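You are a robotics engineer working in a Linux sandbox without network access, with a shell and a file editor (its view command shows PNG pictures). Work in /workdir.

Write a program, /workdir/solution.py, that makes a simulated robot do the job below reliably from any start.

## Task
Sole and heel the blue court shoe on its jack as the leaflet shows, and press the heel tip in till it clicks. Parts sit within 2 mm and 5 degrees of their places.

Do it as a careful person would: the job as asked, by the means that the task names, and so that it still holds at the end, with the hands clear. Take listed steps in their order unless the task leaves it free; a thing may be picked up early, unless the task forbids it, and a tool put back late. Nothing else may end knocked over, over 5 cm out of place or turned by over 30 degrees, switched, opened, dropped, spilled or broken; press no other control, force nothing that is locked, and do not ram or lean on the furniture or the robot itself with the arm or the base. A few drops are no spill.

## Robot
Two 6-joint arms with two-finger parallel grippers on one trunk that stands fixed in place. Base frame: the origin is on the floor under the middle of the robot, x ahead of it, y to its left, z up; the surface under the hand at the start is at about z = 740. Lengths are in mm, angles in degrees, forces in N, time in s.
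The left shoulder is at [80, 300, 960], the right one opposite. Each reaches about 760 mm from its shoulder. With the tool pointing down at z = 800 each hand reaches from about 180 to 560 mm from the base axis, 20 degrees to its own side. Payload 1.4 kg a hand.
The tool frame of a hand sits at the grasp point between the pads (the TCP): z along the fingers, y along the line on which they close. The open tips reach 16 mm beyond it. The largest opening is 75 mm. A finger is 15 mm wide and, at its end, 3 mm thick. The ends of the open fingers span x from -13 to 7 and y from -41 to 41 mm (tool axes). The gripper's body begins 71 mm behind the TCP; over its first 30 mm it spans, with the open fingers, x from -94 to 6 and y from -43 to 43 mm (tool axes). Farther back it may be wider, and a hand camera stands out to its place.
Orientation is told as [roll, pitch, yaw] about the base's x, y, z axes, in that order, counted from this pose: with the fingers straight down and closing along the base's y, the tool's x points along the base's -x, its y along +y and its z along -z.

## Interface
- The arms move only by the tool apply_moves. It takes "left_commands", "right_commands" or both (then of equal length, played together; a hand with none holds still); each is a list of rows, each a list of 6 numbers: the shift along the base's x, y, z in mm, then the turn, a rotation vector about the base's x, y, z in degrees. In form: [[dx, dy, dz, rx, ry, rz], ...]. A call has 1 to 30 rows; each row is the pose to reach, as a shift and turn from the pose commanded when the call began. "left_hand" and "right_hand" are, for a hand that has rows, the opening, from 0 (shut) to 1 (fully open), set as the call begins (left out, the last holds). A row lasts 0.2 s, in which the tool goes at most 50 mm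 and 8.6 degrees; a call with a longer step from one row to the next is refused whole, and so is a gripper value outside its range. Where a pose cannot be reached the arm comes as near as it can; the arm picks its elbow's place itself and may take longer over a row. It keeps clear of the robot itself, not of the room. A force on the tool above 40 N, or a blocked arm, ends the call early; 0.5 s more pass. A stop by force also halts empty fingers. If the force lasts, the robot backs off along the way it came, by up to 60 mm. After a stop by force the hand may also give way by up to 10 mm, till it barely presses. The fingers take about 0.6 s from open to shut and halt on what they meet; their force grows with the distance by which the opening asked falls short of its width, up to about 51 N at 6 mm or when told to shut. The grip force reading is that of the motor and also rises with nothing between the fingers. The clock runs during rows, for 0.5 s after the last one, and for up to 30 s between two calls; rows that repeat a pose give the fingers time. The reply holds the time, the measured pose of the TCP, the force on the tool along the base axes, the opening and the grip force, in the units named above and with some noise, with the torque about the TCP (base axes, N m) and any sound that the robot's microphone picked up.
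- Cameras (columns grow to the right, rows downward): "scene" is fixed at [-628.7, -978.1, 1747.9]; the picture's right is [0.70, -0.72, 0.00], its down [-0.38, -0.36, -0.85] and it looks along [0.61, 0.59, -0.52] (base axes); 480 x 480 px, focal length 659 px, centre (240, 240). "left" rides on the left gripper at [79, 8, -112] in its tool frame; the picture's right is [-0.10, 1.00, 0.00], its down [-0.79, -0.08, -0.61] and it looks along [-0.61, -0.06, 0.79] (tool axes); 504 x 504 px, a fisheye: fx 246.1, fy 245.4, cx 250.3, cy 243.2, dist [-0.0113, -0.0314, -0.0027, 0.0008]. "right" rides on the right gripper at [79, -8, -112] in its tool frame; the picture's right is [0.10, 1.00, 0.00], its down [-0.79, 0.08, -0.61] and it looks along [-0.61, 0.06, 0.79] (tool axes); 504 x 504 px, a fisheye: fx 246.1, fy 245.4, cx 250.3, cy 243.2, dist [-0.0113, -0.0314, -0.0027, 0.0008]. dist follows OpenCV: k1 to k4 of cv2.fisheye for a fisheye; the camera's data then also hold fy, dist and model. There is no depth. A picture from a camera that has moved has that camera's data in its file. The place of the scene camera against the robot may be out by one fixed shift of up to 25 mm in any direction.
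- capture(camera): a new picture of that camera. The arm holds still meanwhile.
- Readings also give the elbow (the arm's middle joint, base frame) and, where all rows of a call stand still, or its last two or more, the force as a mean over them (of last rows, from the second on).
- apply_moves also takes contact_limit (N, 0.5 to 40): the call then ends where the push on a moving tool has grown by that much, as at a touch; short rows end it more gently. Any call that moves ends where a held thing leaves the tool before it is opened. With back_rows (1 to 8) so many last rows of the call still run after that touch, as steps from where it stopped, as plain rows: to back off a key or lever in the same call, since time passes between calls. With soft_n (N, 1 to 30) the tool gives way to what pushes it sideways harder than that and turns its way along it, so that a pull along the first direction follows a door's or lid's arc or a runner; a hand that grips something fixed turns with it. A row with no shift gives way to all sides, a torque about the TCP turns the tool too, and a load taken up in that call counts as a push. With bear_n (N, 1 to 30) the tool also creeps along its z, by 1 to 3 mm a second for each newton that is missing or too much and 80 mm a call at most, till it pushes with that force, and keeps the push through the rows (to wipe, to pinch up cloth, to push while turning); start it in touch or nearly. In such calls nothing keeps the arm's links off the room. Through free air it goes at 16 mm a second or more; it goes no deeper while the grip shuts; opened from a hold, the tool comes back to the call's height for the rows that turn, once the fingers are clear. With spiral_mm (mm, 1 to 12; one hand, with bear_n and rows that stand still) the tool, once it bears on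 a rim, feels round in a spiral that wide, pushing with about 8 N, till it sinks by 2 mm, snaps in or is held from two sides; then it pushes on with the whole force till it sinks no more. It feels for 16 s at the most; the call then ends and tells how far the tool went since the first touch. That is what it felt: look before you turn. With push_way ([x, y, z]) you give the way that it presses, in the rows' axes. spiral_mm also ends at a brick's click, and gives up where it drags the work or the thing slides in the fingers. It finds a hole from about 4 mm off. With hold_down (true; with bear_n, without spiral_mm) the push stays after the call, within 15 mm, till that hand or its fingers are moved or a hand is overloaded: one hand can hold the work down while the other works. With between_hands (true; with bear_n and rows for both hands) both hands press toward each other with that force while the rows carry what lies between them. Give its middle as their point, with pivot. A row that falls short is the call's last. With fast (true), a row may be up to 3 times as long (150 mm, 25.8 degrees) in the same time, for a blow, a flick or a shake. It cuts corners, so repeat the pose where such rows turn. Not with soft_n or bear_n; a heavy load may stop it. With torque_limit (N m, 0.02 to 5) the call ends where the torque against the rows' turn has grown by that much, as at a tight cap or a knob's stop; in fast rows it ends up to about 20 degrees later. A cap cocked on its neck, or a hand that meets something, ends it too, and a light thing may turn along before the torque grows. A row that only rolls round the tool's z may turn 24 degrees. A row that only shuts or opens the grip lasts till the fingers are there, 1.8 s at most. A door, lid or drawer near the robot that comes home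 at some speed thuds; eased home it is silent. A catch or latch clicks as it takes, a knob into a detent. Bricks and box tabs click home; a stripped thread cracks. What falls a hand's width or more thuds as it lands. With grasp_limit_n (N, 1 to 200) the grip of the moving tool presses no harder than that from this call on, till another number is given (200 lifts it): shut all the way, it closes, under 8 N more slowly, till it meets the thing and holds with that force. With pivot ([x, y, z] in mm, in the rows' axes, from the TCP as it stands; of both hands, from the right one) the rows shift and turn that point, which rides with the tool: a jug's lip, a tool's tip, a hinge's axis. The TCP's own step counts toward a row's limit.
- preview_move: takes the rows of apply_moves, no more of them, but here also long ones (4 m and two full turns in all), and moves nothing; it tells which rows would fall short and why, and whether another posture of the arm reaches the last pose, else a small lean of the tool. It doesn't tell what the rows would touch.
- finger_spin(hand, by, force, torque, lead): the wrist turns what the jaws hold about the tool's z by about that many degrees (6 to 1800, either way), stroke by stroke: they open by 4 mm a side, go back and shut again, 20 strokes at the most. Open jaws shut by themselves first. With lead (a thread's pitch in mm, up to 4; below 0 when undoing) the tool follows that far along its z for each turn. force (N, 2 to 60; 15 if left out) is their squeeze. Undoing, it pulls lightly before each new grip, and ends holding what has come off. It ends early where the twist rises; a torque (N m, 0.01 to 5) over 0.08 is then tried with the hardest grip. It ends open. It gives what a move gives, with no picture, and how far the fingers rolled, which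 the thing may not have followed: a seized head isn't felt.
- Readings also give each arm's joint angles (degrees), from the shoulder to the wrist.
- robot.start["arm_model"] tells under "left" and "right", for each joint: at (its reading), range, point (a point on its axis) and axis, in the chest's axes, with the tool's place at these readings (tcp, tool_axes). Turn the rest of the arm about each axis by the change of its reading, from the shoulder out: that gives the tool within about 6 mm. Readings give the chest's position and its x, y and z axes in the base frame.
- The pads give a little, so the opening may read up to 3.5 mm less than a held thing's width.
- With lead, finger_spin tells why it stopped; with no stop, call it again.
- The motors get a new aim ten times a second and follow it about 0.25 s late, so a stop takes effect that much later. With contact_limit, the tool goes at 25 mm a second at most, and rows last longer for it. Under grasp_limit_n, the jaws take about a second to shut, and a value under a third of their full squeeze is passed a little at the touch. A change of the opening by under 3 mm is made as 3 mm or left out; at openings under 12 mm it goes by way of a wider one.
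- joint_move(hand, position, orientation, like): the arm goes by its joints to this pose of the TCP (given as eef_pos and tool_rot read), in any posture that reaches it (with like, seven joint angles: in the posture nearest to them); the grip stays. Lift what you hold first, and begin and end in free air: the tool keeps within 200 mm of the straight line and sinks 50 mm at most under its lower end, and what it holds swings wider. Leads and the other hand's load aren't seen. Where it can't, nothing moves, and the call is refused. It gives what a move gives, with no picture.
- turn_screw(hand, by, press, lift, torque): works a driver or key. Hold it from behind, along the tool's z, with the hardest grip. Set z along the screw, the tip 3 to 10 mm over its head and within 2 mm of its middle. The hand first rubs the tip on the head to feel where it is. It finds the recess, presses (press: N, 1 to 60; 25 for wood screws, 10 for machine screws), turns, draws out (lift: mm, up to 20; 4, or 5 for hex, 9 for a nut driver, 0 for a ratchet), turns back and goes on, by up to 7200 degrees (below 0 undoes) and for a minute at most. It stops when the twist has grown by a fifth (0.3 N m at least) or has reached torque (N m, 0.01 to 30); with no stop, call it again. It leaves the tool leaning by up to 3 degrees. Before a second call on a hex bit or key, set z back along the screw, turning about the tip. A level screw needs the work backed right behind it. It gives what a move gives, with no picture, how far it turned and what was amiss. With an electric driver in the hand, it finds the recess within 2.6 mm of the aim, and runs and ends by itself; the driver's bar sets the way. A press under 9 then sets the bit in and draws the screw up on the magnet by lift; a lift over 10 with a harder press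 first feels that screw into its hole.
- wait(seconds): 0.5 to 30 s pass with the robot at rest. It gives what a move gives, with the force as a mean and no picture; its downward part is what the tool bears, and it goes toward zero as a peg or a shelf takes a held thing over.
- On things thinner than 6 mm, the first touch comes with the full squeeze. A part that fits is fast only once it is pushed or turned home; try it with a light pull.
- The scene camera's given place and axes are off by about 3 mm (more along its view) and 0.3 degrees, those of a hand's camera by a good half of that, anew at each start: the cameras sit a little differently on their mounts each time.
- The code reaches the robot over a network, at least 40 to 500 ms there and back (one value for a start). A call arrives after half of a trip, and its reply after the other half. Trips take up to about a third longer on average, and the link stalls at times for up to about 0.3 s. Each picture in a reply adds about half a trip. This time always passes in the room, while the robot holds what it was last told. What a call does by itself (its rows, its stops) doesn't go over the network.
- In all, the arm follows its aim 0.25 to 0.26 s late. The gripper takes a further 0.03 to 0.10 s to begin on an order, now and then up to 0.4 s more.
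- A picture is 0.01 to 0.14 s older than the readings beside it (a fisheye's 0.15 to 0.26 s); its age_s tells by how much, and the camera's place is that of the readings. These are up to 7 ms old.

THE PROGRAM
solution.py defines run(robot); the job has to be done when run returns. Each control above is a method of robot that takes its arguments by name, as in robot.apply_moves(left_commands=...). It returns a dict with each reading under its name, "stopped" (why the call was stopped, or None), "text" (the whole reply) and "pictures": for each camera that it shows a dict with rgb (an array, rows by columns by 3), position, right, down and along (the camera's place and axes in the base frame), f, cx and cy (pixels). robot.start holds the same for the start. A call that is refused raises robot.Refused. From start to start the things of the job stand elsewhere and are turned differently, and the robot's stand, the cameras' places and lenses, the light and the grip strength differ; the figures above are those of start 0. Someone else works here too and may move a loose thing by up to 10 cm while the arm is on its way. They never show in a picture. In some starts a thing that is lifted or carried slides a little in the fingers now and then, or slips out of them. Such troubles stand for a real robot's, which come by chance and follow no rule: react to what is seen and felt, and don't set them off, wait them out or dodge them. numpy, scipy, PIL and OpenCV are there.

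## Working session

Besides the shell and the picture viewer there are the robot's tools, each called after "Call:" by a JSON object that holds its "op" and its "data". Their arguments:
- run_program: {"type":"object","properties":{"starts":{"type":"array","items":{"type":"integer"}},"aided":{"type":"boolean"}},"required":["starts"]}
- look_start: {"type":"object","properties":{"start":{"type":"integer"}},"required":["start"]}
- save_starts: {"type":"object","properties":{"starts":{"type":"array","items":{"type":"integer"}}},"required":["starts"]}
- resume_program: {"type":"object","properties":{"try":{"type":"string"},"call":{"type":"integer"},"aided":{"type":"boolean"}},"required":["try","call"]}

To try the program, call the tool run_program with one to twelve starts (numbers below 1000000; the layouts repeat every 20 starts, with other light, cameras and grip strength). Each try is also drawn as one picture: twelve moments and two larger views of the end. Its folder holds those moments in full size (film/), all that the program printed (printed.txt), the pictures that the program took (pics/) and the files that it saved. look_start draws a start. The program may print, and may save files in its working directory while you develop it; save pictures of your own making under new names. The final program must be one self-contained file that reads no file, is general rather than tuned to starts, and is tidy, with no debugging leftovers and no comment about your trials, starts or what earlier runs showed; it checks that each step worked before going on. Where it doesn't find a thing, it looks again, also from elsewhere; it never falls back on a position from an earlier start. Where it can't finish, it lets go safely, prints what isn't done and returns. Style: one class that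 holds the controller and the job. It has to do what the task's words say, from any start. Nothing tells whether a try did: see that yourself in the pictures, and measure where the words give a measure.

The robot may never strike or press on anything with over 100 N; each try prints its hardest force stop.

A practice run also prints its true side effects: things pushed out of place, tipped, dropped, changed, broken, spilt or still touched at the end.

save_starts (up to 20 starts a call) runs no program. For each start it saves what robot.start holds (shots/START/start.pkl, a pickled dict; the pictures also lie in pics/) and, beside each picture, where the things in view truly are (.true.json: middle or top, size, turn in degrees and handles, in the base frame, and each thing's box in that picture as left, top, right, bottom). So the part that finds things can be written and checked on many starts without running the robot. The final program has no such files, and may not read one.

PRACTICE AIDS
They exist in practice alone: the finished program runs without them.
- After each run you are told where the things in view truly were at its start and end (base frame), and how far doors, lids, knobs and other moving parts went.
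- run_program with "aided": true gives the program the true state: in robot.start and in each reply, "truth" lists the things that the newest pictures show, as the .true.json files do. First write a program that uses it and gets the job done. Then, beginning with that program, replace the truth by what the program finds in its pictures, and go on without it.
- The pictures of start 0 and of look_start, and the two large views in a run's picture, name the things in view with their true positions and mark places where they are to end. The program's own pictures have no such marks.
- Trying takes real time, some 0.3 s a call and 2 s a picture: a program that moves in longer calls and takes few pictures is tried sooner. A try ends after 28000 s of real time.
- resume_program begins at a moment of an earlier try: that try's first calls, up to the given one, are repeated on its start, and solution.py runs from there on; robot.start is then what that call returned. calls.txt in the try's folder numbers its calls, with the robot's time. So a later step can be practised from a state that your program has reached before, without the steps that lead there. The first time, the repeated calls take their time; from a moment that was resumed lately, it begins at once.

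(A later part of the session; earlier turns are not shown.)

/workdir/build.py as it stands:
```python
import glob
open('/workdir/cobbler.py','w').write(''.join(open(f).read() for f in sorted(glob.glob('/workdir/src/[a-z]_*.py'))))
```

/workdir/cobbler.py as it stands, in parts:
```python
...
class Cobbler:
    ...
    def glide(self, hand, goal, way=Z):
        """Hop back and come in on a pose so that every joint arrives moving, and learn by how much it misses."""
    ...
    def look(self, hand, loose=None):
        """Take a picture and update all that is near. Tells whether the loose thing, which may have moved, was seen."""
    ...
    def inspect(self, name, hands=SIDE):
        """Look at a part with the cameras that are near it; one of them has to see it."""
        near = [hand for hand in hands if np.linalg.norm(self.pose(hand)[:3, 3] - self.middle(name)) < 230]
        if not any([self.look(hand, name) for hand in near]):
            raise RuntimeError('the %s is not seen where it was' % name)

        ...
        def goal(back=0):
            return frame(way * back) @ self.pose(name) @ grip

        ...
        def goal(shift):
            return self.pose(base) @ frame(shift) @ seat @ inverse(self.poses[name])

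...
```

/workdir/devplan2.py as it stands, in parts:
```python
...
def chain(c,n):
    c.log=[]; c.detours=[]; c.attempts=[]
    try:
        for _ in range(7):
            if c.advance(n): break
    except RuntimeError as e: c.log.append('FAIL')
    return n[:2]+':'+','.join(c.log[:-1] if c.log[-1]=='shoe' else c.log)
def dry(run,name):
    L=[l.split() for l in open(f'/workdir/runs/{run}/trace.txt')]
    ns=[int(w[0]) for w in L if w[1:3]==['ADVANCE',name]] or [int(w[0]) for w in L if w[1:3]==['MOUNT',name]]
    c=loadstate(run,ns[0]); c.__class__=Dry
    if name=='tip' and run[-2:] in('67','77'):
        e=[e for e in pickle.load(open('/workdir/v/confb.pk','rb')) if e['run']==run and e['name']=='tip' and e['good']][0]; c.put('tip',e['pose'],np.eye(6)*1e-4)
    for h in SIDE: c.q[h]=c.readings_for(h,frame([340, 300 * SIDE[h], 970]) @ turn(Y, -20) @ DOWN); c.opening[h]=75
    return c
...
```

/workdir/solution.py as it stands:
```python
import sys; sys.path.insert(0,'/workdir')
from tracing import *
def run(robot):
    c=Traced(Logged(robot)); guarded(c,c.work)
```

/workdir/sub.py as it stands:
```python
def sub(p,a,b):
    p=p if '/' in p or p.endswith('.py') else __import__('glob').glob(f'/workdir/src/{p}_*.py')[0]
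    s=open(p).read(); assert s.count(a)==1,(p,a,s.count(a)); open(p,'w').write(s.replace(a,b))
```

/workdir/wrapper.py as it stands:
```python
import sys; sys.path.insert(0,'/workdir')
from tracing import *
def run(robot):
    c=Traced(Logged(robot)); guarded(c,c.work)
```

View /workdir/v/a.png

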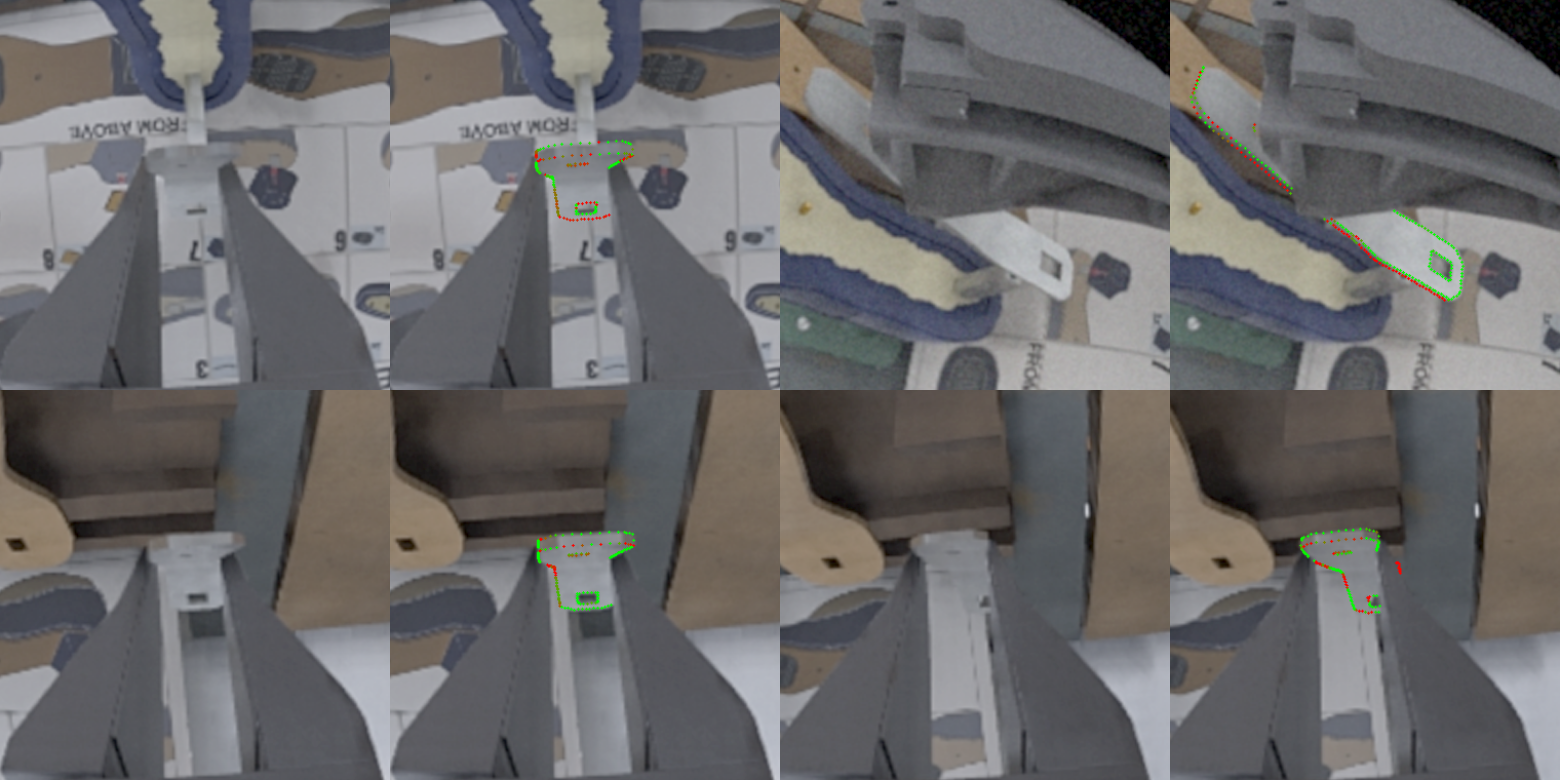

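```bash
cd /workdir; cat > /tmp/e8.py <<'E'
import sys; sys.path.insert(0,'/workdir')
from sub import sub
sub('e_e','''        self.inspect(name)
        self.glide(hand, goal((lifts[0] + 14) * Z))
''','''        if self.look(hand, name):
            self.glide(hand, goal((lifts[0] + 14) * Z))
''')
E
python3 /tmp/e8.py; python3 build.py; cp wrapper.py solution.py; python3 -m pyflakes cobbler.py 2>&1 | head; python3 - <<'E'
import sys; sys.path.insert(0,'/workdir')
from devplan2 import *
c=dry('019_start72','tip'); print(chain(c,'tip'))
E
```

```text
python3.13: No module named pyflakes
ti:r30(0),holder,l20(0)
```

Call:
{"op": "run_program", "data": {"starts": [67,77,72,61,66,79,76,62,60,63,68,75], "aided": true}}

```text
start 67: the program ran to its end; ended at 816 s after 441 calls; force stops 0; side effects: none; picture: runs/021_start67/film.png
truly, at the start (base frame, mm): steel shank middle [507.0, 192.0, 779.0], turned 177.0 degrees; leather sole middle [463.0, 116.0, 782.0], turned 177.0 degrees; cork filler middle [407.0, -148.0, 759.0], turned -180.0 degrees; rubber tread middle [537.0, -148.0, 760.0], turned -180.0 degrees; block heel middle [554.0, -312.0, 756.0], turned 166.0 degrees; heel plate middle [474.0, -236.0, 759.0], turned -180.0 degrees; heel tip middle [560.0, -247.0, 756.0], turned -175.0 degrees; white strap end middle [397.0, -354.0, 746.0], turned -90.0 degrees; tagged party shoe middle [440.0, 400.0, 760.0], turned -2.0 degrees; white strap middle [485.0, -355.0, 744.0]; black strap end middle [374.0, -414.0, 746.0], turned -90.0 degrees; parts board middle [475.0, -188.0, 752.0], turned -90.0 degrees; black strap middle [485.0, -414.0, 743.0]; sole rest middle [464.0, 141.0, 770.0], turned 177.0 degrees; white strap end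 middle [573.0, -354.0, 746.0], turned -90.0 degrees; pink shoe box right inner wall middle [248.0, 426.0, 741.0], turned to 0.0 degrees (shut 90.0, open 0.0)
truly, at the end (base frame, mm): leather sole middle [476.0, -30.0, 869.0], turned -180.0 degrees; rubber tread middle [401.0, -28.0, 892.0], turned -180.0 degrees; block heel middle [566.0, -30.0, 867.0], turned 180.0 degrees; heel plate middle [566.0, -30.0, 884.0], turned 180.0 degrees; heel tip middle [566.0, -30.0, 884.0], turned 179.0 degrees; white strap end middle [397.0, -354.0, 746.0], turned -90.0 degrees; black strap end middle [374.0, -414.0, 746.0], turned -90.0 degrees; tagged party shoe middle [440.0, 400.0, 760.0], turned -2.0 degrees; white strap middle [485.0, -355.0, 744.0]; parts board middle [473.0, -189.0, 752.0], turned -90.0 degrees; black strap middle [485.0, -414.0, 743.0]; sole rest middle [464.0, 141.0, 770.0], turned 177.0 degrees; white strap end middle [573.0, -354.0, 746.0], turned -90.0 degrees; unsoled court shoe middle [475.0, -29.0, 830.0], turned 180.0 degrees; pink shoe box right lid wing middle [449.0, 514.0, 741.0], turned to 0.0 degrees (shut 90.0, open 0.0); cork sandal sole middle [485.0, -519.0, 760.0], turned 0.0 degrees
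truly, parts that move: pink shoe box right inner wall turns from 90 (shut) to 0 (open) degrees: 0 at the start, 0 to 0 on the way, 0 at the end; pink shoe box right lid wing turns from 90 (shut) to 0 (open) degrees: 0 at the start, 0 to 0 on the way, 0 at the end; pink shoe box right back ear turns from 90 (shut) to 0 (open) degrees: 0 at the start, 0 to 0 on the way, 0 at the end; pink shoe box right wall top turns from 90 (shut) to 0 (open) degrees: 0 at the start, 0 to 0 on the way, 0 at the end; pink shoe box right outer wall turns from 90 (shut) to 0 (open) degrees: 0 at the start, 0 to 0 on the way, 0 at the end; pink shoe box lid turns from 90 (shut) to 0 (open) degrees: -0 at the start, -0 to -0 on the way, -0 at the end
The shoe is soled and heeled, and the tip has clicked home.

start 77: the program ran to its end; ended at 1773 s after 847 calls; force stops 0; side effects: none; picture: runs/021_start77/film.png
truly, at the start (base frame, mm): steel shank middle [458.0, 230.0, 779.0], turned 173.0 degrees; leather sole middle [409.0, 157.0, 782.0], turned 173.0 degrees; cork filler middle [357.0, -98.0, 759.0], turned -180.0 degrees; rubber tread middle [487.0, -98.0, 760.0], turned -180.0 degrees; block heel middle [499.0, -186.0, 764.0], turned 180.0 degrees; heel plate middle [424.0, -186.0, 759.0], turned 180.0 degrees; heel tip middle [532.0, -268.0, 748.0], turned -42.0 degrees; white strap middle [435.0, -305.0, 744.0]; white strap end middle [347.0, -304.0, 746.0], turned -90.0 degrees; black strap middle [435.0, -364.0, 743.0]; black strap end middle [324.0, -364.0, 746.0], turned -90.0 degrees; sole rest middle [412.0, 182.0, 770.0], turned 173.0 degrees; white strap end middle [523.0, -304.0, 746.0], turned -90.0 degrees; tagged party shoe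 middle [390.0, 450.0, 760.0], turned -2.0 degrees; black strap end middle [546.0, -364.0, 746.0], turned -90.0 degrees; cork sandal sole middle [435.0, -469.0, 760.0], turned 0.0 degrees
truly, at the end (base frame, mm): leather sole middle [425.0, 21.0, 869.0], turned -180.0 degrees; rubber tread middle [352.0, 22.0, 892.0], turned -180.0 degrees; block heel middle [516.0, 21.0, 867.0], turned -180.0 degrees; heel plate middle [516.0, 21.0, 884.0], turned 178.0 degrees; heel tip middle [482.0, 273.0, 750.0], turned 95.0 degrees; white strap end middle [347.0, -304.0, 746.0], turned -90.0 degrees; black strap end middle [324.0, -364.0, 746.0], turned -90.0 degrees; white strap middle [435.0, -305.0, 744.0]; black strap middle [435.0, -364.0, 743.0]; sole rest middle [412.0, 181.0, 770.0], turned 172.0 degrees; tagged party shoe middle [390.0, 450.0, 760.0], turned -2.0 degrees; white strap end middle [523.0, -304.0, 746.0], turned -90.0 degrees; cork sandal sole middle [435.0, -469.0, 760.0], turned 0.0 degrees; parts board middle [425.0, -138.0, 752.0], turned -90.0 degrees; black strap end middle [546.0, -364.0, 746.0], turned -90.0 degrees; unsoled court shoe middle [425.0, 21.0, 830.0], turned -180.0 degrees
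truly, parts that move: pink shoe box right inner wall turns from 90 (shut) to 0 (open) degrees: 0 at the start, 0 to 0 on the way, 0 at the end; pink shoe box right back ear turns from 90 (shut) to 0 (open) degrees: 0 at the start, 0 to 0 on the way, 0 at the end; pink shoe box right wall top turns from 90 (shut) to 0 (open) degrees: 0 at the start, 0 to 0 on the way, 0 at the end; pink shoe box right lid wing turns from 90 (shut) to 0 (open) degrees: 0 at the start, 0 to 0 on the way, 0 at the end; pink shoe box right outer wall turns from 90 (shut) to 0 (open) degrees: 0 at the start, 0 to 0 on the way, 0 at the end
Trying again: the left arm was stopped on its way.
Trying again: the left arm was stopped on its way.
Trying again: the tip has not clicked.
Trying again: the tip has not clicked.
Trying again: the tip does not go on.
Trying again: the tip does not go on.
Trying again: the tip does not go on.
Trying again: the tip has not clicked.
Trying again: the tip has not clicked.
Trying again: the left arm was stopped on its way.
Trying again: the right arm was stopped on its way.
Trying again: the right arm was stopped on its way.
While clearing away: the tip had to be laid aside.
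Not done: tip.

start 72: the program ran to its end; ended at 1164 s after 600 calls; force stops 0; side effects: none; picture: runs/021_start72/film.png
truly, at the start (base frame, mm): steel shank middle [408.0, 238.0, 779.0], turned -180.0 degrees; leather sole middle [368.0, 159.0, 782.0], turned -180.0 degrees; cork filler middle [301.0, -84.0, 759.0], turned -177.0 degrees; rubber tread middle [431.0, -78.0, 760.0], turned -177.0 degrees; block heel middle [447.0, -165.0, 764.0], turned -177.0 degrees; heel plate middle [373.0, -169.0, 759.0], turned -177.0 degrees; heel tip middle [416.0, -281.0, 748.0], turned 3.0 degrees; white strap middle [385.0, -305.0, 744.0]; black strap middle [385.0, -364.0, 743.0]; white strap end middle [473.0, -304.0, 746.0], turned -90.0 degrees; white strap end middle [297.0, -304.0, 746.0], turned -90.0 degrees; black strap end middle [496.0, -364.0, 746.0], turned -90.0 degrees; sole rest middle [368.0, 184.0, 770.0], turned -180.0 degrees; black strap end middle [274.0, -364.0, 746.0], turned -90.0 degrees; tagged party shoe middle [340.0, 450.0, 760.0], turned -2.0 degrees; cork sandal sole middle [385.0, -469.0, 760.0], turned 0.0 degrees
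truly, at the end (base frame, mm): leather sole middle [375.0, 21.0, 869.0], turned -180.0 degrees; rubber tread middle [301.0, 23.0, 892.0], turned -180.0 degrees; block heel middle [466.0, 20.0, 867.0], turned -180.0 degrees; heel plate middle [466.0, 20.0, 884.0], turned -180.0 degrees; heel tip middle [466.0, 20.0, 884.0], turned 180.0 degrees; white strap end middle [297.0, -304.0, 746.0], turned -90.0 degrees; white strap middle [385.0, -305.0, 744.0]; black strap middle [385.0, -364.0, 743.0]; black strap end middle [274.0, -364.0, 746.0], turned -90.0 degrees; white strap end middle [473.0, -304.0, 746.0], turned -90.0 degrees; sole rest middle [368.0, 184.0, 770.0], turned 180.0 degrees; tagged party shoe middle [340.0, 450.0, 760.0], turned -2.0 degrees; black strap end middle [496.0, -364.0, 746.0], turned -90.0 degrees; cork sandal sole middle [385.0, -469.0, 760.0], turned 0.0 degrees; parts board middle [371.0, -121.0, 752.0], turned -87.0 degrees; unsoled court shoe middle [375.0, 21.0, 830.0], turned -180.0 degrees
truly, parts that move: pink shoe box right lid wing turns from 90 (shut) to 0 (open) degrees: 0 at the start, 0 to 0 on the way, 0 at the end; pink shoe box lid turns from 90 (shut) to 0 (open) degrees: -0 at the start, -0 to -0 on the way, -0 at the end; pink shoe box right inner wall turns from 90 (shut) to 0 (open) degrees: 0 at the start, 0 to 0 on the way, 0 at the end; pink shoe box right back ear turns from 90 (shut) to 0 (open) degrees: 0 at the start, 0 to 0 on the way, 0 at the end; pink shoe box right outer wall turns from 90 (shut) to 0 (open) degrees: 0 at the start, 0 to 0 on the way, 0 at the end; pink shoe box right wall top turns from 90 (shut) to 0 (open) degrees: 0 at the start, 0 to 0 on the way, 0 at the end
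Trying again: the heel has left the fingers.
Trying again: the heel has left the fingers.
Trying again: the tip does not sit in its holder.
Trying again: the left arm was stopped on its way.
Trying again: the tip has not clicked.
Trying again: the left hand finds no free way.
The shoe is soled and heeled, and the tip has clicked home.

start 61: the program ran to its end; ended at 595 s after 362 calls; force stops 0; side effects: none; picture: runs/021_start61/film.png
truly, at the start (base frame, mm): steel shank middle [412.0, 174.0, 779.0], turned 177.0 degrees; leather sole middle [369.0, 97.0, 782.0], turned 177.0 degrees; cork filler middle [301.0, -170.0, 759.0], turned 175.0 degrees; rubber tread middle [431.0, -180.0, 760.0], turned 175.0 degrees; block heel middle [435.0, -269.0, 764.0], turned 175.0 degrees; heel plate middle [361.0, -263.0, 759.0], turned 175.0 degrees; heel tip middle [248.0, -245.0, 755.0], turned -47.0 degrees; white strap middle [385.0, -355.0, 744.0]; white strap end middle [473.0, -354.0, 746.0], turned -90.0 degrees; parts board middle [366.0, -215.0, 752.0], turned -95.0 degrees; tagged party shoe middle [340.0, 400.0, 760.0], turned -2.0 degrees; white strap end middle [297.0, -354.0, 746.0], turned -90.0 degrees; black strap middle [385.0, -414.0, 743.0]; black strap end middle [496.0, -414.0, 746.0], turned -90.0 degrees; black strap end middle [274.0, -414.0, 746.0], turned -90.0 degrees; sole rest middle [370.0, 122.0, 770.0], turned 177.0 degrees
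truly, at the end (base frame, mm): leather sole middle [375.0, -29.0, 869.0], turned -180.0 degrees; rubber tread middle [302.0, -27.0, 892.0], turned -180.0 degrees; block heel middle [466.0, -29.0, 867.0], turned -180.0 degrees; heel plate middle [467.0, -30.0, 884.0], turned -180.0 degrees; heel tip middle [466.0, -30.0, 884.0], turned -180.0 degrees; white strap end middle [297.0, -354.0, 746.0], turned -90.0 degrees; white strap middle [385.0, -355.0, 744.0]; tagged party shoe middle [340.0, 400.0, 760.0], turned -2.0 degrees; parts board middle [366.0, -215.0, 752.0], turned -95.0 degrees; black strap middle [385.0, -414.0, 743.0]; black strap end middle [274.0, -414.0, 746.0], turned -90.0 degrees; white strap end middle [473.0, -354.0, 746.0], turned -90.0 degrees; sole rest middle [370.0, 122.0, 770.0], turned 177.0 degrees; black strap end middle [496.0, -414.0, 746.0], turned -90.0 degrees; unsoled court shoe middle [375.0, -29.0, 830.0], turned -180.0 degrees; cork sandal sole middle [385.0, -519.0, 760.0], turned 0.0 degrees
truly, parts that move: pink shoe box right lid wing turns from 90 (shut) to 0 (open) degrees: 0 at the start, 0 to 0 on the way, 0 at the end; pink shoe box right back ear turns from 90 (shut) to 0 (open) degrees: 0 at the start, 0 to 0 on the way, 0 at the end; pink shoe box right inner wall turns from 90 (shut) to 0 (open) degrees: 0 at the start, 0 to 0 on the way, 0 at the end; pink shoe box right wall top turns from 90 (shut) to 0 (open) degrees: 0 at the start, 0 to 0 on the way, 0 at the end; pink shoe box right outer wall turns from 90 (shut) to 0 (open) degrees: 0 at the start, 0 to 0 on the way, 0 at the end; pink shoe box lid turns from 90 (shut) to 0 (open) degrees: -0 at the start, -0 to -0 on the way, -0 at the end; pink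 shoe box tuck flap turns from 90 (shut) to 0 (open) degrees: -0 at the start, -0 to -0 on the way, -0 at the end; pink shoe box back wall turns from 90 (shut) to 0 (open) degrees: -0 at the start, -0 to -0 on the way, -0 at the end
The shoe is soled and heeled, and the tip has clicked home.

start 66: the program ran to its end; ended at 918 s after 460 calls; force stops 0; side effects: none; picture: runs/021_start66/film.png
truly, at the start (base frame, mm): steel shank middle [553.0, 273.0, 779.0], turned -176.0 degrees; leather sole middle [520.0, 192.0, 782.0], turned -176.0 degrees; cork filler middle [452.0, -28.0, 759.0], turned 176.0 degrees; rubber tread middle [582.0, -36.0, 760.0], turned 176.0 degrees; block heel middle [463.0, -206.0, 756.0], turned 54.0 degrees; heel plate middle [513.0, -120.0, 759.0], turned 176.0 degrees; heel tip middle [560.0, -213.0, 748.0], turned 70.0 degrees; black strap end middle [424.0, -314.0, 746.0], turned -90.0 degrees; white strap end middle [447.0, -254.0, 746.0], turned -90.0 degrees; black strap middle [535.0, -314.0, 743.0]; sole rest middle [518.0, 217.0, 770.0], turned -176.0 degrees; white strap middle [535.0, -255.0, 744.0]; cork sandal sole middle [535.0, -419.0, 760.0], turned 0.0 degrees; tagged party shoe middle [490.0, 500.0, 760.0], turned -2.0 degrees; white strap end middle [623.0, -254.0, 746.0], turned -90.0 degrees; unsoled court shoe middle [525.0, 71.0, 830.0], turned -180.0 degrees
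truly, at the end (base frame, mm): leather sole middle [525.0, 71.0, 869.0], turned 180.0 degrees; rubber tread middle [452.0, 73.0, 892.0], turned 180.0 degrees; block heel middle [616.0, 70.0, 867.0], turned 180.0 degrees; heel plate middle [616.0, 70.0, 884.0], turned -180.0 degrees; heel tip middle [616.0, 70.0, 884.0], turned 179.0 degrees; black strap end middle [424.0, -314.0, 746.0], turned -90.0 degrees; white strap end middle [447.0, -254.0, 746.0], turned -90.0 degrees; sole rest middle [519.0, 217.0, 770.0], turned -176.0 degrees; black strap middle [535.0, -314.0, 743.0]; white strap middle [535.0, -255.0, 744.0]; cork sandal sole middle [535.0, -419.0, 760.0], turned 0.0 degrees; unsoled court shoe middle [525.0, 71.0, 830.0], turned 180.0 degrees; tagged party shoe middle [490.0, 500.0, 760.0], turned -2.0 degrees; white strap end middle [623.0, -254.0, 746.0], turned -90.0 degrees; parts board middle [517.0, -71.0, 752.0], turned -94.0 degrees; black strap end middle [646.0, -314.0, 746.0], turned -90.0 degrees
truly, parts that move: pink shoe box right lid wing turns from 90 (shut) to 0 (open) degrees: 0 at the start, 0 to 0 on the way, 0 at the end; pink shoe box right inner wall turns from 90 (shut) to 0 (open) degrees: 0 at the start, 0 to 0 on the way, 0 at the end; pink shoe box right wall top turns from 90 (shut) to 0 (open) degrees: 0 at the start, 0 to 0 on the way, 0 at the end; pink shoe box right outer wall turns from 90 (shut) to 0 (open) degrees: 0 at the start, 0 to 0 on the way, 0 at the end
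The shoe is soled and heeled, and the tip has clicked home.

start 79: the program ran to its end; ended at 536 s after 367 calls; force stops 0; side effects: none; picture: runs/021_start79/film.png
truly, at the start (base frame, mm): steel shank middle [405.0, 190.0, 779.0], turned 176.0 degrees; leather sole middle [359.0, 115.0, 782.0], turned 176.0 degrees; cork filler middle [299.0, -129.0, 759.0], turned 176.0 degrees; rubber tread middle [429.0, -137.0, 760.0], turned 176.0 degrees; block heel middle [435.0, -226.0, 764.0], turned 176.0 degrees; heel plate middle [361.0, -221.0, 759.0], turned 176.0 degrees; heel tip middle [332.0, -314.0, 748.0], turned -70.0 degrees; white strap middle [385.0, -355.0, 744.0]; white strap end middle [473.0, -354.0, 746.0], turned -90.0 degrees; tagged party shoe middle [340.0, 400.0, 760.0], turned -2.0 degrees; white strap end middle [297.0, -354.0, 746.0], turned -90.0 degrees; black strap middle [385.0, -414.0, 743.0]; parts board middle [365.0, -173.0, 752.0], turned -94.0 degrees; black strap end middle [496.0, -414.0, 746.0], turned -90.0 degrees; sole rest middle [361.0, 140.0, 770.0], turned 176.0 degrees; black strap end middle [274.0, -414.0, 746.0], turned -90.0 degrees
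truly, at the end (base frame, mm): leather sole middle [375.0, -30.0, 869.0], turned 180.0 degrees; rubber tread middle [302.0, -28.0, 893.0], turned 180.0 degrees; block heel middle [466.0, -31.0, 867.0], turned 180.0 degrees; heel plate middle [467.0, -31.0, 884.0], turned 180.0 degrees; heel tip middle [466.0, -31.0, 884.0], turned -179.0 degrees; tagged party shoe middle [340.0, 400.0, 760.0], turned -2.0 degrees; white strap end middle [297.0, -354.0, 746.0], turned -90.0 degrees; white strap middle [385.0, -355.0, 744.0]; parts board middle [363.0, -174.0, 752.0], turned -94.0 degrees; black strap middle [385.0, -414.0, 743.0]; white strap end middle [473.0, -354.0, 746.0], turned -90.0 degrees; black strap end middle [274.0, -414.0, 746.0], turned -90.0 degrees; sole rest middle [361.0, 140.0, 770.0], turned 175.0 degrees; unsoled court shoe middle [375.0, -29.0, 830.0], turned 180.0 degrees; black strap end middle [496.0, -414.0, 746.0], turned -90.0 degrees; pink shoe box right lid wing middle [349.0, 514.0, 741.0], turned to 0.0 degrees (shut 90.0, open 0.0)
truly, parts that move: pink shoe box right lid wing turns from 90 (shut) to 0 (open) degrees: 0 at the start, 0 to 0 on the way, 0 at the end; pink shoe box lid turns from 90 (shut) to 0 (open) degrees: -0 at the start, -0 to -0 on the way, -0 at the end; pink shoe box right back ear turns from 90 (shut) to 0 (open) degrees: 0 at the start, 0 to 0 on the way, 0 at the end; pink shoe box right inner wall turns from 90 (shut) to 0 (open) degrees: 0 at the start, 0 to 0 on the way, 0 at the end; pink shoe box right wall top turns from 90 (shut) to 0 (open) degrees: 0 at the start, 0 to 0 on the way, 0 at the end; pink shoe box tuck flap turns from 90 (shut) to 0 (open) degrees: -0 at the start, -0 to -0 on the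 way, -0 at the end; pink shoe box right outer wall turns from 90 (shut) to 0 (open) degrees: 0 at the start, 0 to 0 on the way, 0 at the end
The shoe is soled and heeled, and the tip has clicked home.

start 76: the program ran to its end; ended at 1581 s after 888 calls; force stops 1, the hardest at 40 N; side effects: none; picture: runs/021_start76/film.png
truly, at the start (base frame, mm): steel shank middle [454.0, 225.0, 779.0], turned 178.0 degrees; leather sole middle [412.0, 147.0, 782.0], turned 178.0 degrees; cork filler middle [357.0, -98.0, 759.0], turned -180.0 degrees; rubber tread middle [487.0, -98.0, 760.0], turned -180.0 degrees; block heel middle [500.0, -243.0, 760.0], turned 137.0 degrees; heel plate middle [424.0, -186.0, 759.0], turned -180.0 degrees; heel tip middle [390.0, -241.0, 748.0], turned 4.0 degrees; white strap middle [435.0, -305.0, 744.0]; white strap end middle [347.0, -304.0, 746.0], turned -90.0 degrees; black strap middle [435.0, -364.0, 743.0]; black strap end middle [324.0, -364.0, 746.0], turned -90.0 degrees; white strap end middle [523.0, -304.0, 746.0], turned -90.0 degrees; sole rest middle [413.0, 172.0, 770.0], turned 178.0 degrees; tagged party shoe middle [390.0, 450.0, 760.0], turned -2.0 degrees; black strap end middle [546.0, -364.0, 746.0], turned -90.0 degrees; cork sandal sole middle [435.0, -469.0, 760.0], turned 0.0 degrees
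truly, at the end (base frame, mm): leather sole middle [433.0, 42.0, 873.0], turned 164.0 degrees; rubber tread middle [363.0, 63.0, 899.0], turned 164.0 degrees; block heel middle [520.0, 17.0, 867.0], turned 163.0 degrees; heel plate middle [520.0, 17.0, 884.0], turned 164.0 degrees; heel tip middle [478.0, 252.0, 749.0], turned -122.0 degrees; white strap end middle [347.0, -304.0, 746.0], turned -90.0 degrees; black strap end middle [324.0, -364.0, 746.0], turned -90.0 degrees; white strap middle [435.0, -305.0, 744.0]; black strap middle [435.0, -364.0, 743.0]; tagged party shoe middle [390.0, 450.0, 760.0], turned -2.0 degrees; sole rest middle [416.0, 171.0, 770.0], turned 178.0 degrees; white strap end middle [523.0, -304.0, 746.0], turned -90.0 degrees; cork sandal sole middle [435.0, -469.0, 760.0], turned 0.0 degrees; parts board middle [435.0, -140.0, 752.0], turned -92.0 degrees; unsoled court shoe middle [430.0, 42.0, 834.0], turned 164.0 degrees; black strap end middle [546.0, -364.0, 746.0], turned -90.0 degrees
truly, parts that move: pink shoe box right back ear turns from 90 (shut) to 0 (open) degrees: 0 at the start, 0 to 0 on the way, 0 at the end; pink shoe box right lid wing turns from 90 (shut) to 0 (open) degrees: 0 at the start, 0 to 0 on the way, 0 at the end; pink shoe box right outer wall turns from 90 (shut) to 0 (open) degrees: 0 at the start, 0 to 0 on the way, 0 at the end; pink shoe box right inner wall turns from 90 (shut) to 0 (open) degrees: 0 at the start, 0 to 0 on the way, 0 at the end; pink shoe box right wall top turns from 90 (shut) to 0 (open) degrees: 0 at the start, 0 to 0 on the way, 0 at the end
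Trying again: the left arm was stopped on its way.
Trying again: the tip has not clicked.
Trying again: the tip has not clicked.
Trying again: the tip has not clicked.
Trying again: the left arm was stopped on its way.
Trying again: the tip has not clicked.
Trying again: the tip is not seen where it was.
Trying again: the left arm was stopped on its way.
Trying again: the tip does not go on.
Trying again: the tip does not go on.
Trying again: the tip is not seen where it was.
Trying again: the tip does not go on.
While clearing away: the tip had to be laid aside.
Not done: tip.

start 62: the program ran to its end; ended at 813 s after 464 calls; force stops 0; side effects: none; picture: runs/021_start62/film.png
truly, at the start (base frame, mm): steel shank middle [500.0, 305.0, 779.0], turned -177.0 degrees; leather sole middle [464.0, 224.0, 782.0], turned -177.0 degrees; cork filler middle [389.0, -41.0, 759.0], turned 179.0 degrees; rubber tread middle [519.0, -42.0, 760.0], turned 179.0 degrees; block heel middle [571.0, -199.0, 756.0], turned 7.0 degrees; heel plate middle [455.0, -129.0, 759.0], turned 179.0 degrees; heel tip middle [326.0, -113.0, 748.0], turned 78.0 degrees; black strap end middle [374.0, -314.0, 746.0], turned -90.0 degrees; white strap end middle [397.0, -254.0, 746.0], turned -90.0 degrees; sole rest middle [463.0, 250.0, 770.0], turned -177.0 degrees; black strap middle [485.0, -314.0, 743.0]; white strap middle [485.0, -255.0, 744.0]; cork sandal sole middle [485.0, -419.0, 760.0], turned 0.0 degrees; white strap end middle [573.0, -254.0, 746.0], turned -90.0 degrees; tagged party shoe middle [440.0, 500.0, 760.0], turned -2.0 degrees; black strap end middle [596.0, -314.0, 746.0], turned -90.0 degrees
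truly, at the end (base frame, mm): leather sole middle [475.0, 70.0, 869.0], turned -180.0 degrees; rubber tread middle [402.0, 73.0, 892.0], turned -180.0 degrees; block heel middle [566.0, 70.0, 867.0], turned -180.0 degrees; heel plate middle [566.0, 70.0, 884.0], turned -180.0 degrees; heel tip middle [566.0, 71.0, 884.0], turned 179.0 degrees; black strap end middle [374.0, -314.0, 746.0], turned -90.0 degrees; white strap end middle [397.0, -254.0, 746.0], turned -90.0 degrees; sole rest middle [463.0, 249.0, 770.0], turned -178.0 degrees; black strap middle [485.0, -314.0, 743.0]; white strap middle [485.0, -255.0, 744.0]; cork sandal sole middle [485.0, -419.0, 760.0], turned 0.0 degrees; unsoled court shoe middle [475.0, 71.0, 830.0], turned -180.0 degrees; tagged party shoe middle [440.0, 500.0, 760.0], turned -2.0 degrees; white strap end middle [573.0, -254.0, 746.0], turned -90.0 degrees; parts board middle [455.0, -81.0, 752.0], turned -91.0 degrees; black strap end middle [596.0, -314.0, 746.0], turned -90.0 degrees
truly, parts that move: pink shoe box right inner wall turns from 90 (shut) to 0 (open) degrees: 0 at the start, 0 to 0 on the way, 0 at the end; pink shoe box right wall top turns from 90 (shut) to 0 (open) degrees: 0 at the start, 0 to 0 on the way, 0 at the end; pink shoe box right back ear turns from 90 (shut) to 0 (open) degrees: 0 at the start, 0 to 0 on the way, 0 at the end; pink shoe box right outer wall turns from 90 (shut) to 0 (open) degrees: 0 at the start, 0 to 0 on the way, 0 at the end
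The shoe is soled and heeled, and the tip has clicked home.

start 60: the program ran to its end; ended at 731 s after 390 calls; force stops 0; side effects: none; picture: runs/021_start60/film.png
truly, at the start (base frame, mm): steel shank middle [457.0, 172.0, 779.0], turned 178.0 degrees; leather sole middle [415.0, 94.0, 782.0], turned 178.0 degrees; cork filler middle [347.0, -144.0, 759.0], turned -177.0 degrees; rubber tread middle [477.0, -137.0, 760.0], turned -177.0 degrees; block heel middle [493.0, -225.0, 764.0], turned -177.0 degrees; heel plate middle [419.0, -228.0, 759.0], turned -177.0 degrees; heel tip middle [321.0, -311.0, 750.0], turned -155.0 degrees; white strap end middle [347.0, -354.0, 746.0], turned -90.0 degrees; white strap middle [435.0, -355.0, 744.0]; tagged party shoe middle [390.0, 400.0, 760.0], turned -2.0 degrees; parts board middle [417.0, -180.0, 752.0], turned -87.0 degrees; black strap middle [435.0, -414.0, 743.0]; black strap end middle [324.0, -414.0, 746.0], turned -90.0 degrees; white strap end middle [523.0, -354.0, 746.0], turned -90.0 degrees; sole rest middle [416.0, 120.0, 770.0], turned 178.0 degrees; black strap end middle [546.0, -414.0, 746.0], turned -90.0 degrees
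truly, at the end (base frame, mm): leather sole middle [425.0, -30.0, 869.0], turned -180.0 degrees; rubber tread middle [352.0, -27.0, 892.0], turned 180.0 degrees; block heel middle [516.0, -30.0, 867.0], turned -180.0 degrees; heel plate middle [517.0, -29.0, 884.0], turned -180.0 degrees; heel tip middle [516.0, -30.0, 884.0], turned 180.0 degrees; white strap end middle [347.0, -354.0, 746.0], turned -90.0 degrees; tagged party shoe middle [390.0, 400.0, 760.0], turned -2.0 degrees; black strap end middle [324.0, -414.0, 746.0], turned -90.0 degrees; white strap middle [435.0, -355.0, 744.0]; parts board middle [417.0, -180.0, 752.0], turned -87.0 degrees; black strap middle [435.0, -414.0, 743.0]; sole rest middle [417.0, 119.0, 770.0], turned 178.0 degrees; pink shoe box right inner wall middle [198.0, 426.0, 741.0], turned to 0.0 degrees (shut 90.0, open 0.0); white strap end middle [523.0, -354.0, 746.0], turned -90.0 degrees; pink shoe box right back ear middle [297.0, 499.0, 741.0], turned to 0.0 degrees (shut 90.0, open 0.0); pink shoe box right wall top middle [198.0, 460.0, 741.0], turned to 0.0 degrees (shut 90.0, open 0.0)
truly, parts that move: pink shoe box right inner wall turns from 90 (shut) to 0 (open) degrees: 0 at the start, 0 to 0 on the way, 0 at the end; pink shoe box right back ear turns from 90 (shut) to 0 (open) degrees: 0 at the start, 0 to 0 on the way, 0 at the end; pink shoe box right wall top turns from 90 (shut) to 0 (open) degrees: 0 at the start, 0 to 0 on the way, 0 at the end; pink shoe box right lid wing turns from 90 (shut) to 0 (open) degrees: 0 at the start, 0 to 0 on the way, 0 at the end; pink shoe box right outer wall turns from 90 (shut) to 0 (open) degrees: 0 at the start, 0 to 0 on the way, 0 at the end
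Trying again: the tip is not seen where it was.
The shoe is soled and heeled, and the tip has clicked home.

start 63: the program ran to its end; ended at 673 s after 358 calls; force stops 0; side effects: none; picture: runs/021_start63/film.png
truly, at the start (base frame, mm): steel shank middle [444.0, 133.0, 779.0], turned -176.0 degrees; leather sole middle [411.0, 52.0, 782.0], turned -176.0 degrees; cork filler middle [341.0, -178.0, 759.0], turned 177.0 degrees; rubber tread middle [471.0, -185.0, 760.0], turned 177.0 degrees; block heel middle [483.0, -356.0, 756.0], turned -128.0 degrees; heel plate middle [404.0, -269.0, 759.0], turned 177.0 degrees; heel tip middle [350.0, -267.0, 757.0], turned 152.0 degrees; tagged party shoe middle [390.0, 350.0, 760.0], turned -2.0 degrees; parts board middle [407.0, -221.0, 752.0], turned -93.0 degrees; white strap end middle [347.0, -404.0, 746.0], turned -90.0 degrees; white strap middle [435.0, -405.0, 744.0]; black strap middle [435.0, -464.0, 743.0]; pink shoe box right lid wing middle [399.0, 464.0, 741.0], turned to 0.0 degrees (shut 90.0, open 0.0); black strap end middle [324.0, -464.0, 746.0], turned -90.0 degrees; unsoled court shoe middle [425.0, -79.0, 830.0], turned -180.0 degrees; pink shoe box right back ear middle [297.0, 449.0, 741.0], turned to 0.0 degrees (shut 90.0, open 0.0)
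truly, at the end (base frame, mm): leather sole middle [426.0, -79.0, 869.0], turned 180.0 degrees; rubber tread middle [352.0, -77.0, 892.0], turned -179.0 degrees; block heel middle [516.0, -80.0, 867.0], turned 180.0 degrees; heel plate middle [517.0, -80.0, 884.0], turned 180.0 degrees; heel tip middle [516.0, -80.0, 884.0], turned -180.0 degrees; tagged party shoe middle [390.0, 350.0, 760.0], turned -2.0 degrees; white strap end middle [347.0, -404.0, 746.0], turned -90.0 degrees; parts board middle [407.0, -221.0, 752.0], turned -93.0 degrees; white strap middle [435.0, -405.0, 744.0]; black strap end middle [324.0, -464.0, 746.0], turned -90.0 degrees; unsoled court shoe middle [425.0, -79.0, 830.0], turned -180.0 degrees; black strap middle [435.0, -464.0, 743.0]; pink shoe box right lid wing middle [399.0, 464.0, 741.0], turned to 0.0 degrees (shut 90.0, open 0.0); white strap end middle [523.0, -404.0, 746.0], turned -90.0 degrees; sole rest middle [409.0, 77.0, 770.0], turned -176.0 degrees; black strap end middle [546.0, -464.0, 746.0], turned -90.0 degrees
truly, parts that move: pink shoe box right lid wing turns from 90 (shut) to 0 (open) degrees: 0 at the start, 0 to 0 on the way, 0 at the end; pink shoe box right back ear turns from 90 (shut) to 0 (open) degrees: 0 at the start, 0 to 0 on the way, 0 at the end; pink shoe box right inner wall turns from 90 (shut) to 0 (open) degrees: 0 at the start, 0 to 0 on the way, 0 at the end; pink shoe box right wall top turns from 90 (shut) to 0 (open) degrees: 0 at the start, 0 to 0 on the way, 0 at the end; pink shoe box right outer wall turns from 90 (shut) to 0 (open) degrees: 0 at the start, 0 to 0 on the way, 0 at the end; pink shoe box lid turns from 90 (shut) to 0 (open) degrees: -0 at the start, -0 to -0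 on the way, -0 at the end; pink shoe box tuck flap turns from 90 (shut) to 0 (open) degrees: -0 at the start, -0 to -0 on the way, -0 at the end; pink shoe box right front ear turns from 90 (shut) to 0 (open) degrees: -0 at the start, -0 to -0 on the way, -0 at the end
The shoe is soled and heeled, and the tip has clicked home.

start 68: the program ran to its end; ended at 617 s after 400 calls; force stops 0; side effects: none; picture: runs/021_start68/film.png
truly, at the start (base frame, mm): steel shank middle [448.0, 190.0, 779.0], turned -179.0 degrees; leather sole middle [410.0, 111.0, 782.0], turned -179.0 degrees; cork filler middle [357.0, -148.0, 759.0], turned 180.0 degrees; rubber tread middle [487.0, -148.0, 760.0], turned 180.0 degrees; block heel middle [448.0, -319.0, 756.0], turned 97.0 degrees; heel plate middle [424.0, -236.0, 759.0], turned 180.0 degrees; heel tip middle [362.0, -310.0, 750.0], turned 6.0 degrees; white strap middle [435.0, -355.0, 744.0]; white strap end middle [347.0, -354.0, 746.0], turned -90.0 degrees; tagged party shoe middle [390.0, 400.0, 760.0], turned -2.0 degrees; parts board middle [425.0, -188.0, 752.0], turned -90.0 degrees; black strap middle [435.0, -414.0, 743.0]; white strap end middle [523.0, -354.0, 746.0], turned -90.0 degrees; black strap end middle [324.0, -414.0, 746.0], turned -90.0 degrees; sole rest middle [410.0, 136.0, 770.0], turned -179.0 degrees; black strap end middle [546.0, -414.0, 746.0], turned -90.0 degrees
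truly, at the end (base frame, mm): leather sole middle [425.0, -30.0, 869.0], turned 180.0 degrees; rubber tread middle [352.0, -27.0, 893.0], turned 180.0 degrees; block heel middle [516.0, -31.0, 867.0], turned 180.0 degrees; heel plate middle [516.0, -31.0, 884.0], turned 180.0 degrees; heel tip middle [516.0, -31.0, 884.0], turned 179.0 degrees; white strap end middle [347.0, -354.0, 746.0], turned -90.0 degrees; tagged party shoe middle [390.0, 400.0, 760.0], turned -2.0 degrees; black strap end middle [324.0, -414.0, 746.0], turned -90.0 degrees; white strap middle [435.0, -355.0, 744.0]; parts board middle [425.0, -188.0, 752.0], turned -90.0 degrees; black strap middle [435.0, -414.0, 743.0]; sole rest middle [411.0, 136.0, 770.0], turned -179.0 degrees; white strap end middle [523.0, -354.0, 746.0], turned -90.0 degrees; unsoled court shoe middle [425.0, -29.0, 830.0], turned 180.0 degrees; pink shoe box right lid wing middle [399.0, 514.0, 741.0], turned to 0.0 degrees (shut 90.0, open 0.0); cork sandal sole middle [435.0, -519.0, 760.0], turned 0.0 degrees
truly, parts that move: pink shoe box right inner wall turns from 90 (shut) to 0 (open) degrees: 0 at the start, 0 to 0 on the way, 0 at the end; pink shoe box right back ear turns from 90 (shut) to 0 (open) degrees: 0 at the start, 0 to 0 on the way, 0 at the end; pink shoe box right wall top turns from 90 (shut) to 0 (open) degrees: 0 at the start, 0 to 0 on the way, 0 at the end; pink shoe box right lid wing turns from 90 (shut) to 0 (open) degrees: 0 at the start, 0 to 0 on the way, 0 at the end; pink shoe box right outer wall turns from 90 (shut) to 0 (open) degrees: 0 at the start, 0 to 0 on the way, 0 at the end
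The shoe is soled and heeled, and the tip has clicked home.

start 75: the program ran to its end; ended at 625 s after 365 calls; force stops 0; side effects: none; picture: runs/021_start75/film.png
truly, at the start (base frame, mm): steel shank middle [515.0, 323.0, 779.0], turned 180.0 degrees; leather sole middle [475.0, 245.0, 782.0], turned 180.0 degrees; cork filler middle [384.0, 14.0, 759.0], turned -179.0 degrees; rubber tread middle [514.0, 17.0, 760.0], turned -179.0 degrees; block heel middle [528.0, -71.0, 764.0], turned -179.0 degrees; heel plate middle [453.0, -72.0, 759.0], turned -179.0 degrees; heel tip middle [462.0, -154.0, 748.0], turned 99.0 degrees; black strap end middle [374.0, -264.0, 746.0], turned -90.0 degrees; sole rest middle [475.0, 270.0, 770.0], turned -180.0 degrees; white strap end middle [397.0, -204.0, 746.0], turned -90.0 degrees; black strap middle [485.0, -264.0, 743.0]; cork sandal sole middle [485.0, -369.0, 760.0], turned 0.0 degrees; white strap middle [485.0, -205.0, 744.0]; unsoled court shoe middle [475.0, 121.0, 830.0], turned -180.0 degrees; white strap end middle [573.0, -204.0, 746.0], turned -90.0 degrees; black strap end middle [596.0, -264.0, 746.0], turned -90.0 degrees
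truly, at the end (base frame, mm): leather sole middle [476.0, 121.0, 869.0], turned 180.0 degrees; rubber tread middle [402.0, 123.0, 892.0], turned -180.0 degrees; block heel middle [566.0, 120.0, 867.0], turned 180.0 degrees; heel plate middle [567.0, 120.0, 884.0], turned 180.0 degrees; heel tip middle [566.0, 120.0, 884.0], turned -180.0 degrees; black strap end middle [374.0, -264.0, 746.0], turned -90.0 degrees; white strap end middle [397.0, -204.0, 746.0], turned -90.0 degrees; sole rest middle [475.0, 270.0, 770.0], turned 180.0 degrees; cork sandal sole middle [485.0, -369.0, 760.0], turned 0.0 degrees; unsoled court shoe middle [475.0, 121.0, 830.0], turned -180.0 degrees; black strap middle [485.0, -264.0, 743.0]; white strap middle [485.0, -205.0, 744.0]; white strap end middle [573.0, -204.0, 746.0], turned -90.0 degrees; black strap end middle [596.0, -264.0, 746.0], turned -90.0 degrees; tagged party shoe middle [440.0, 550.0, 760.0], turned -2.0 degrees; parts board middle [453.0, -24.0, 752.0], turned -89.0 degrees
truly, parts that move: pink shoe box right inner wall turns from 90 (shut) to 0 (open) degrees: 0 at the start, 0 to 0 on the way, 0 at the end
The shoe is soled and heeled, and the tip has clicked home.
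```

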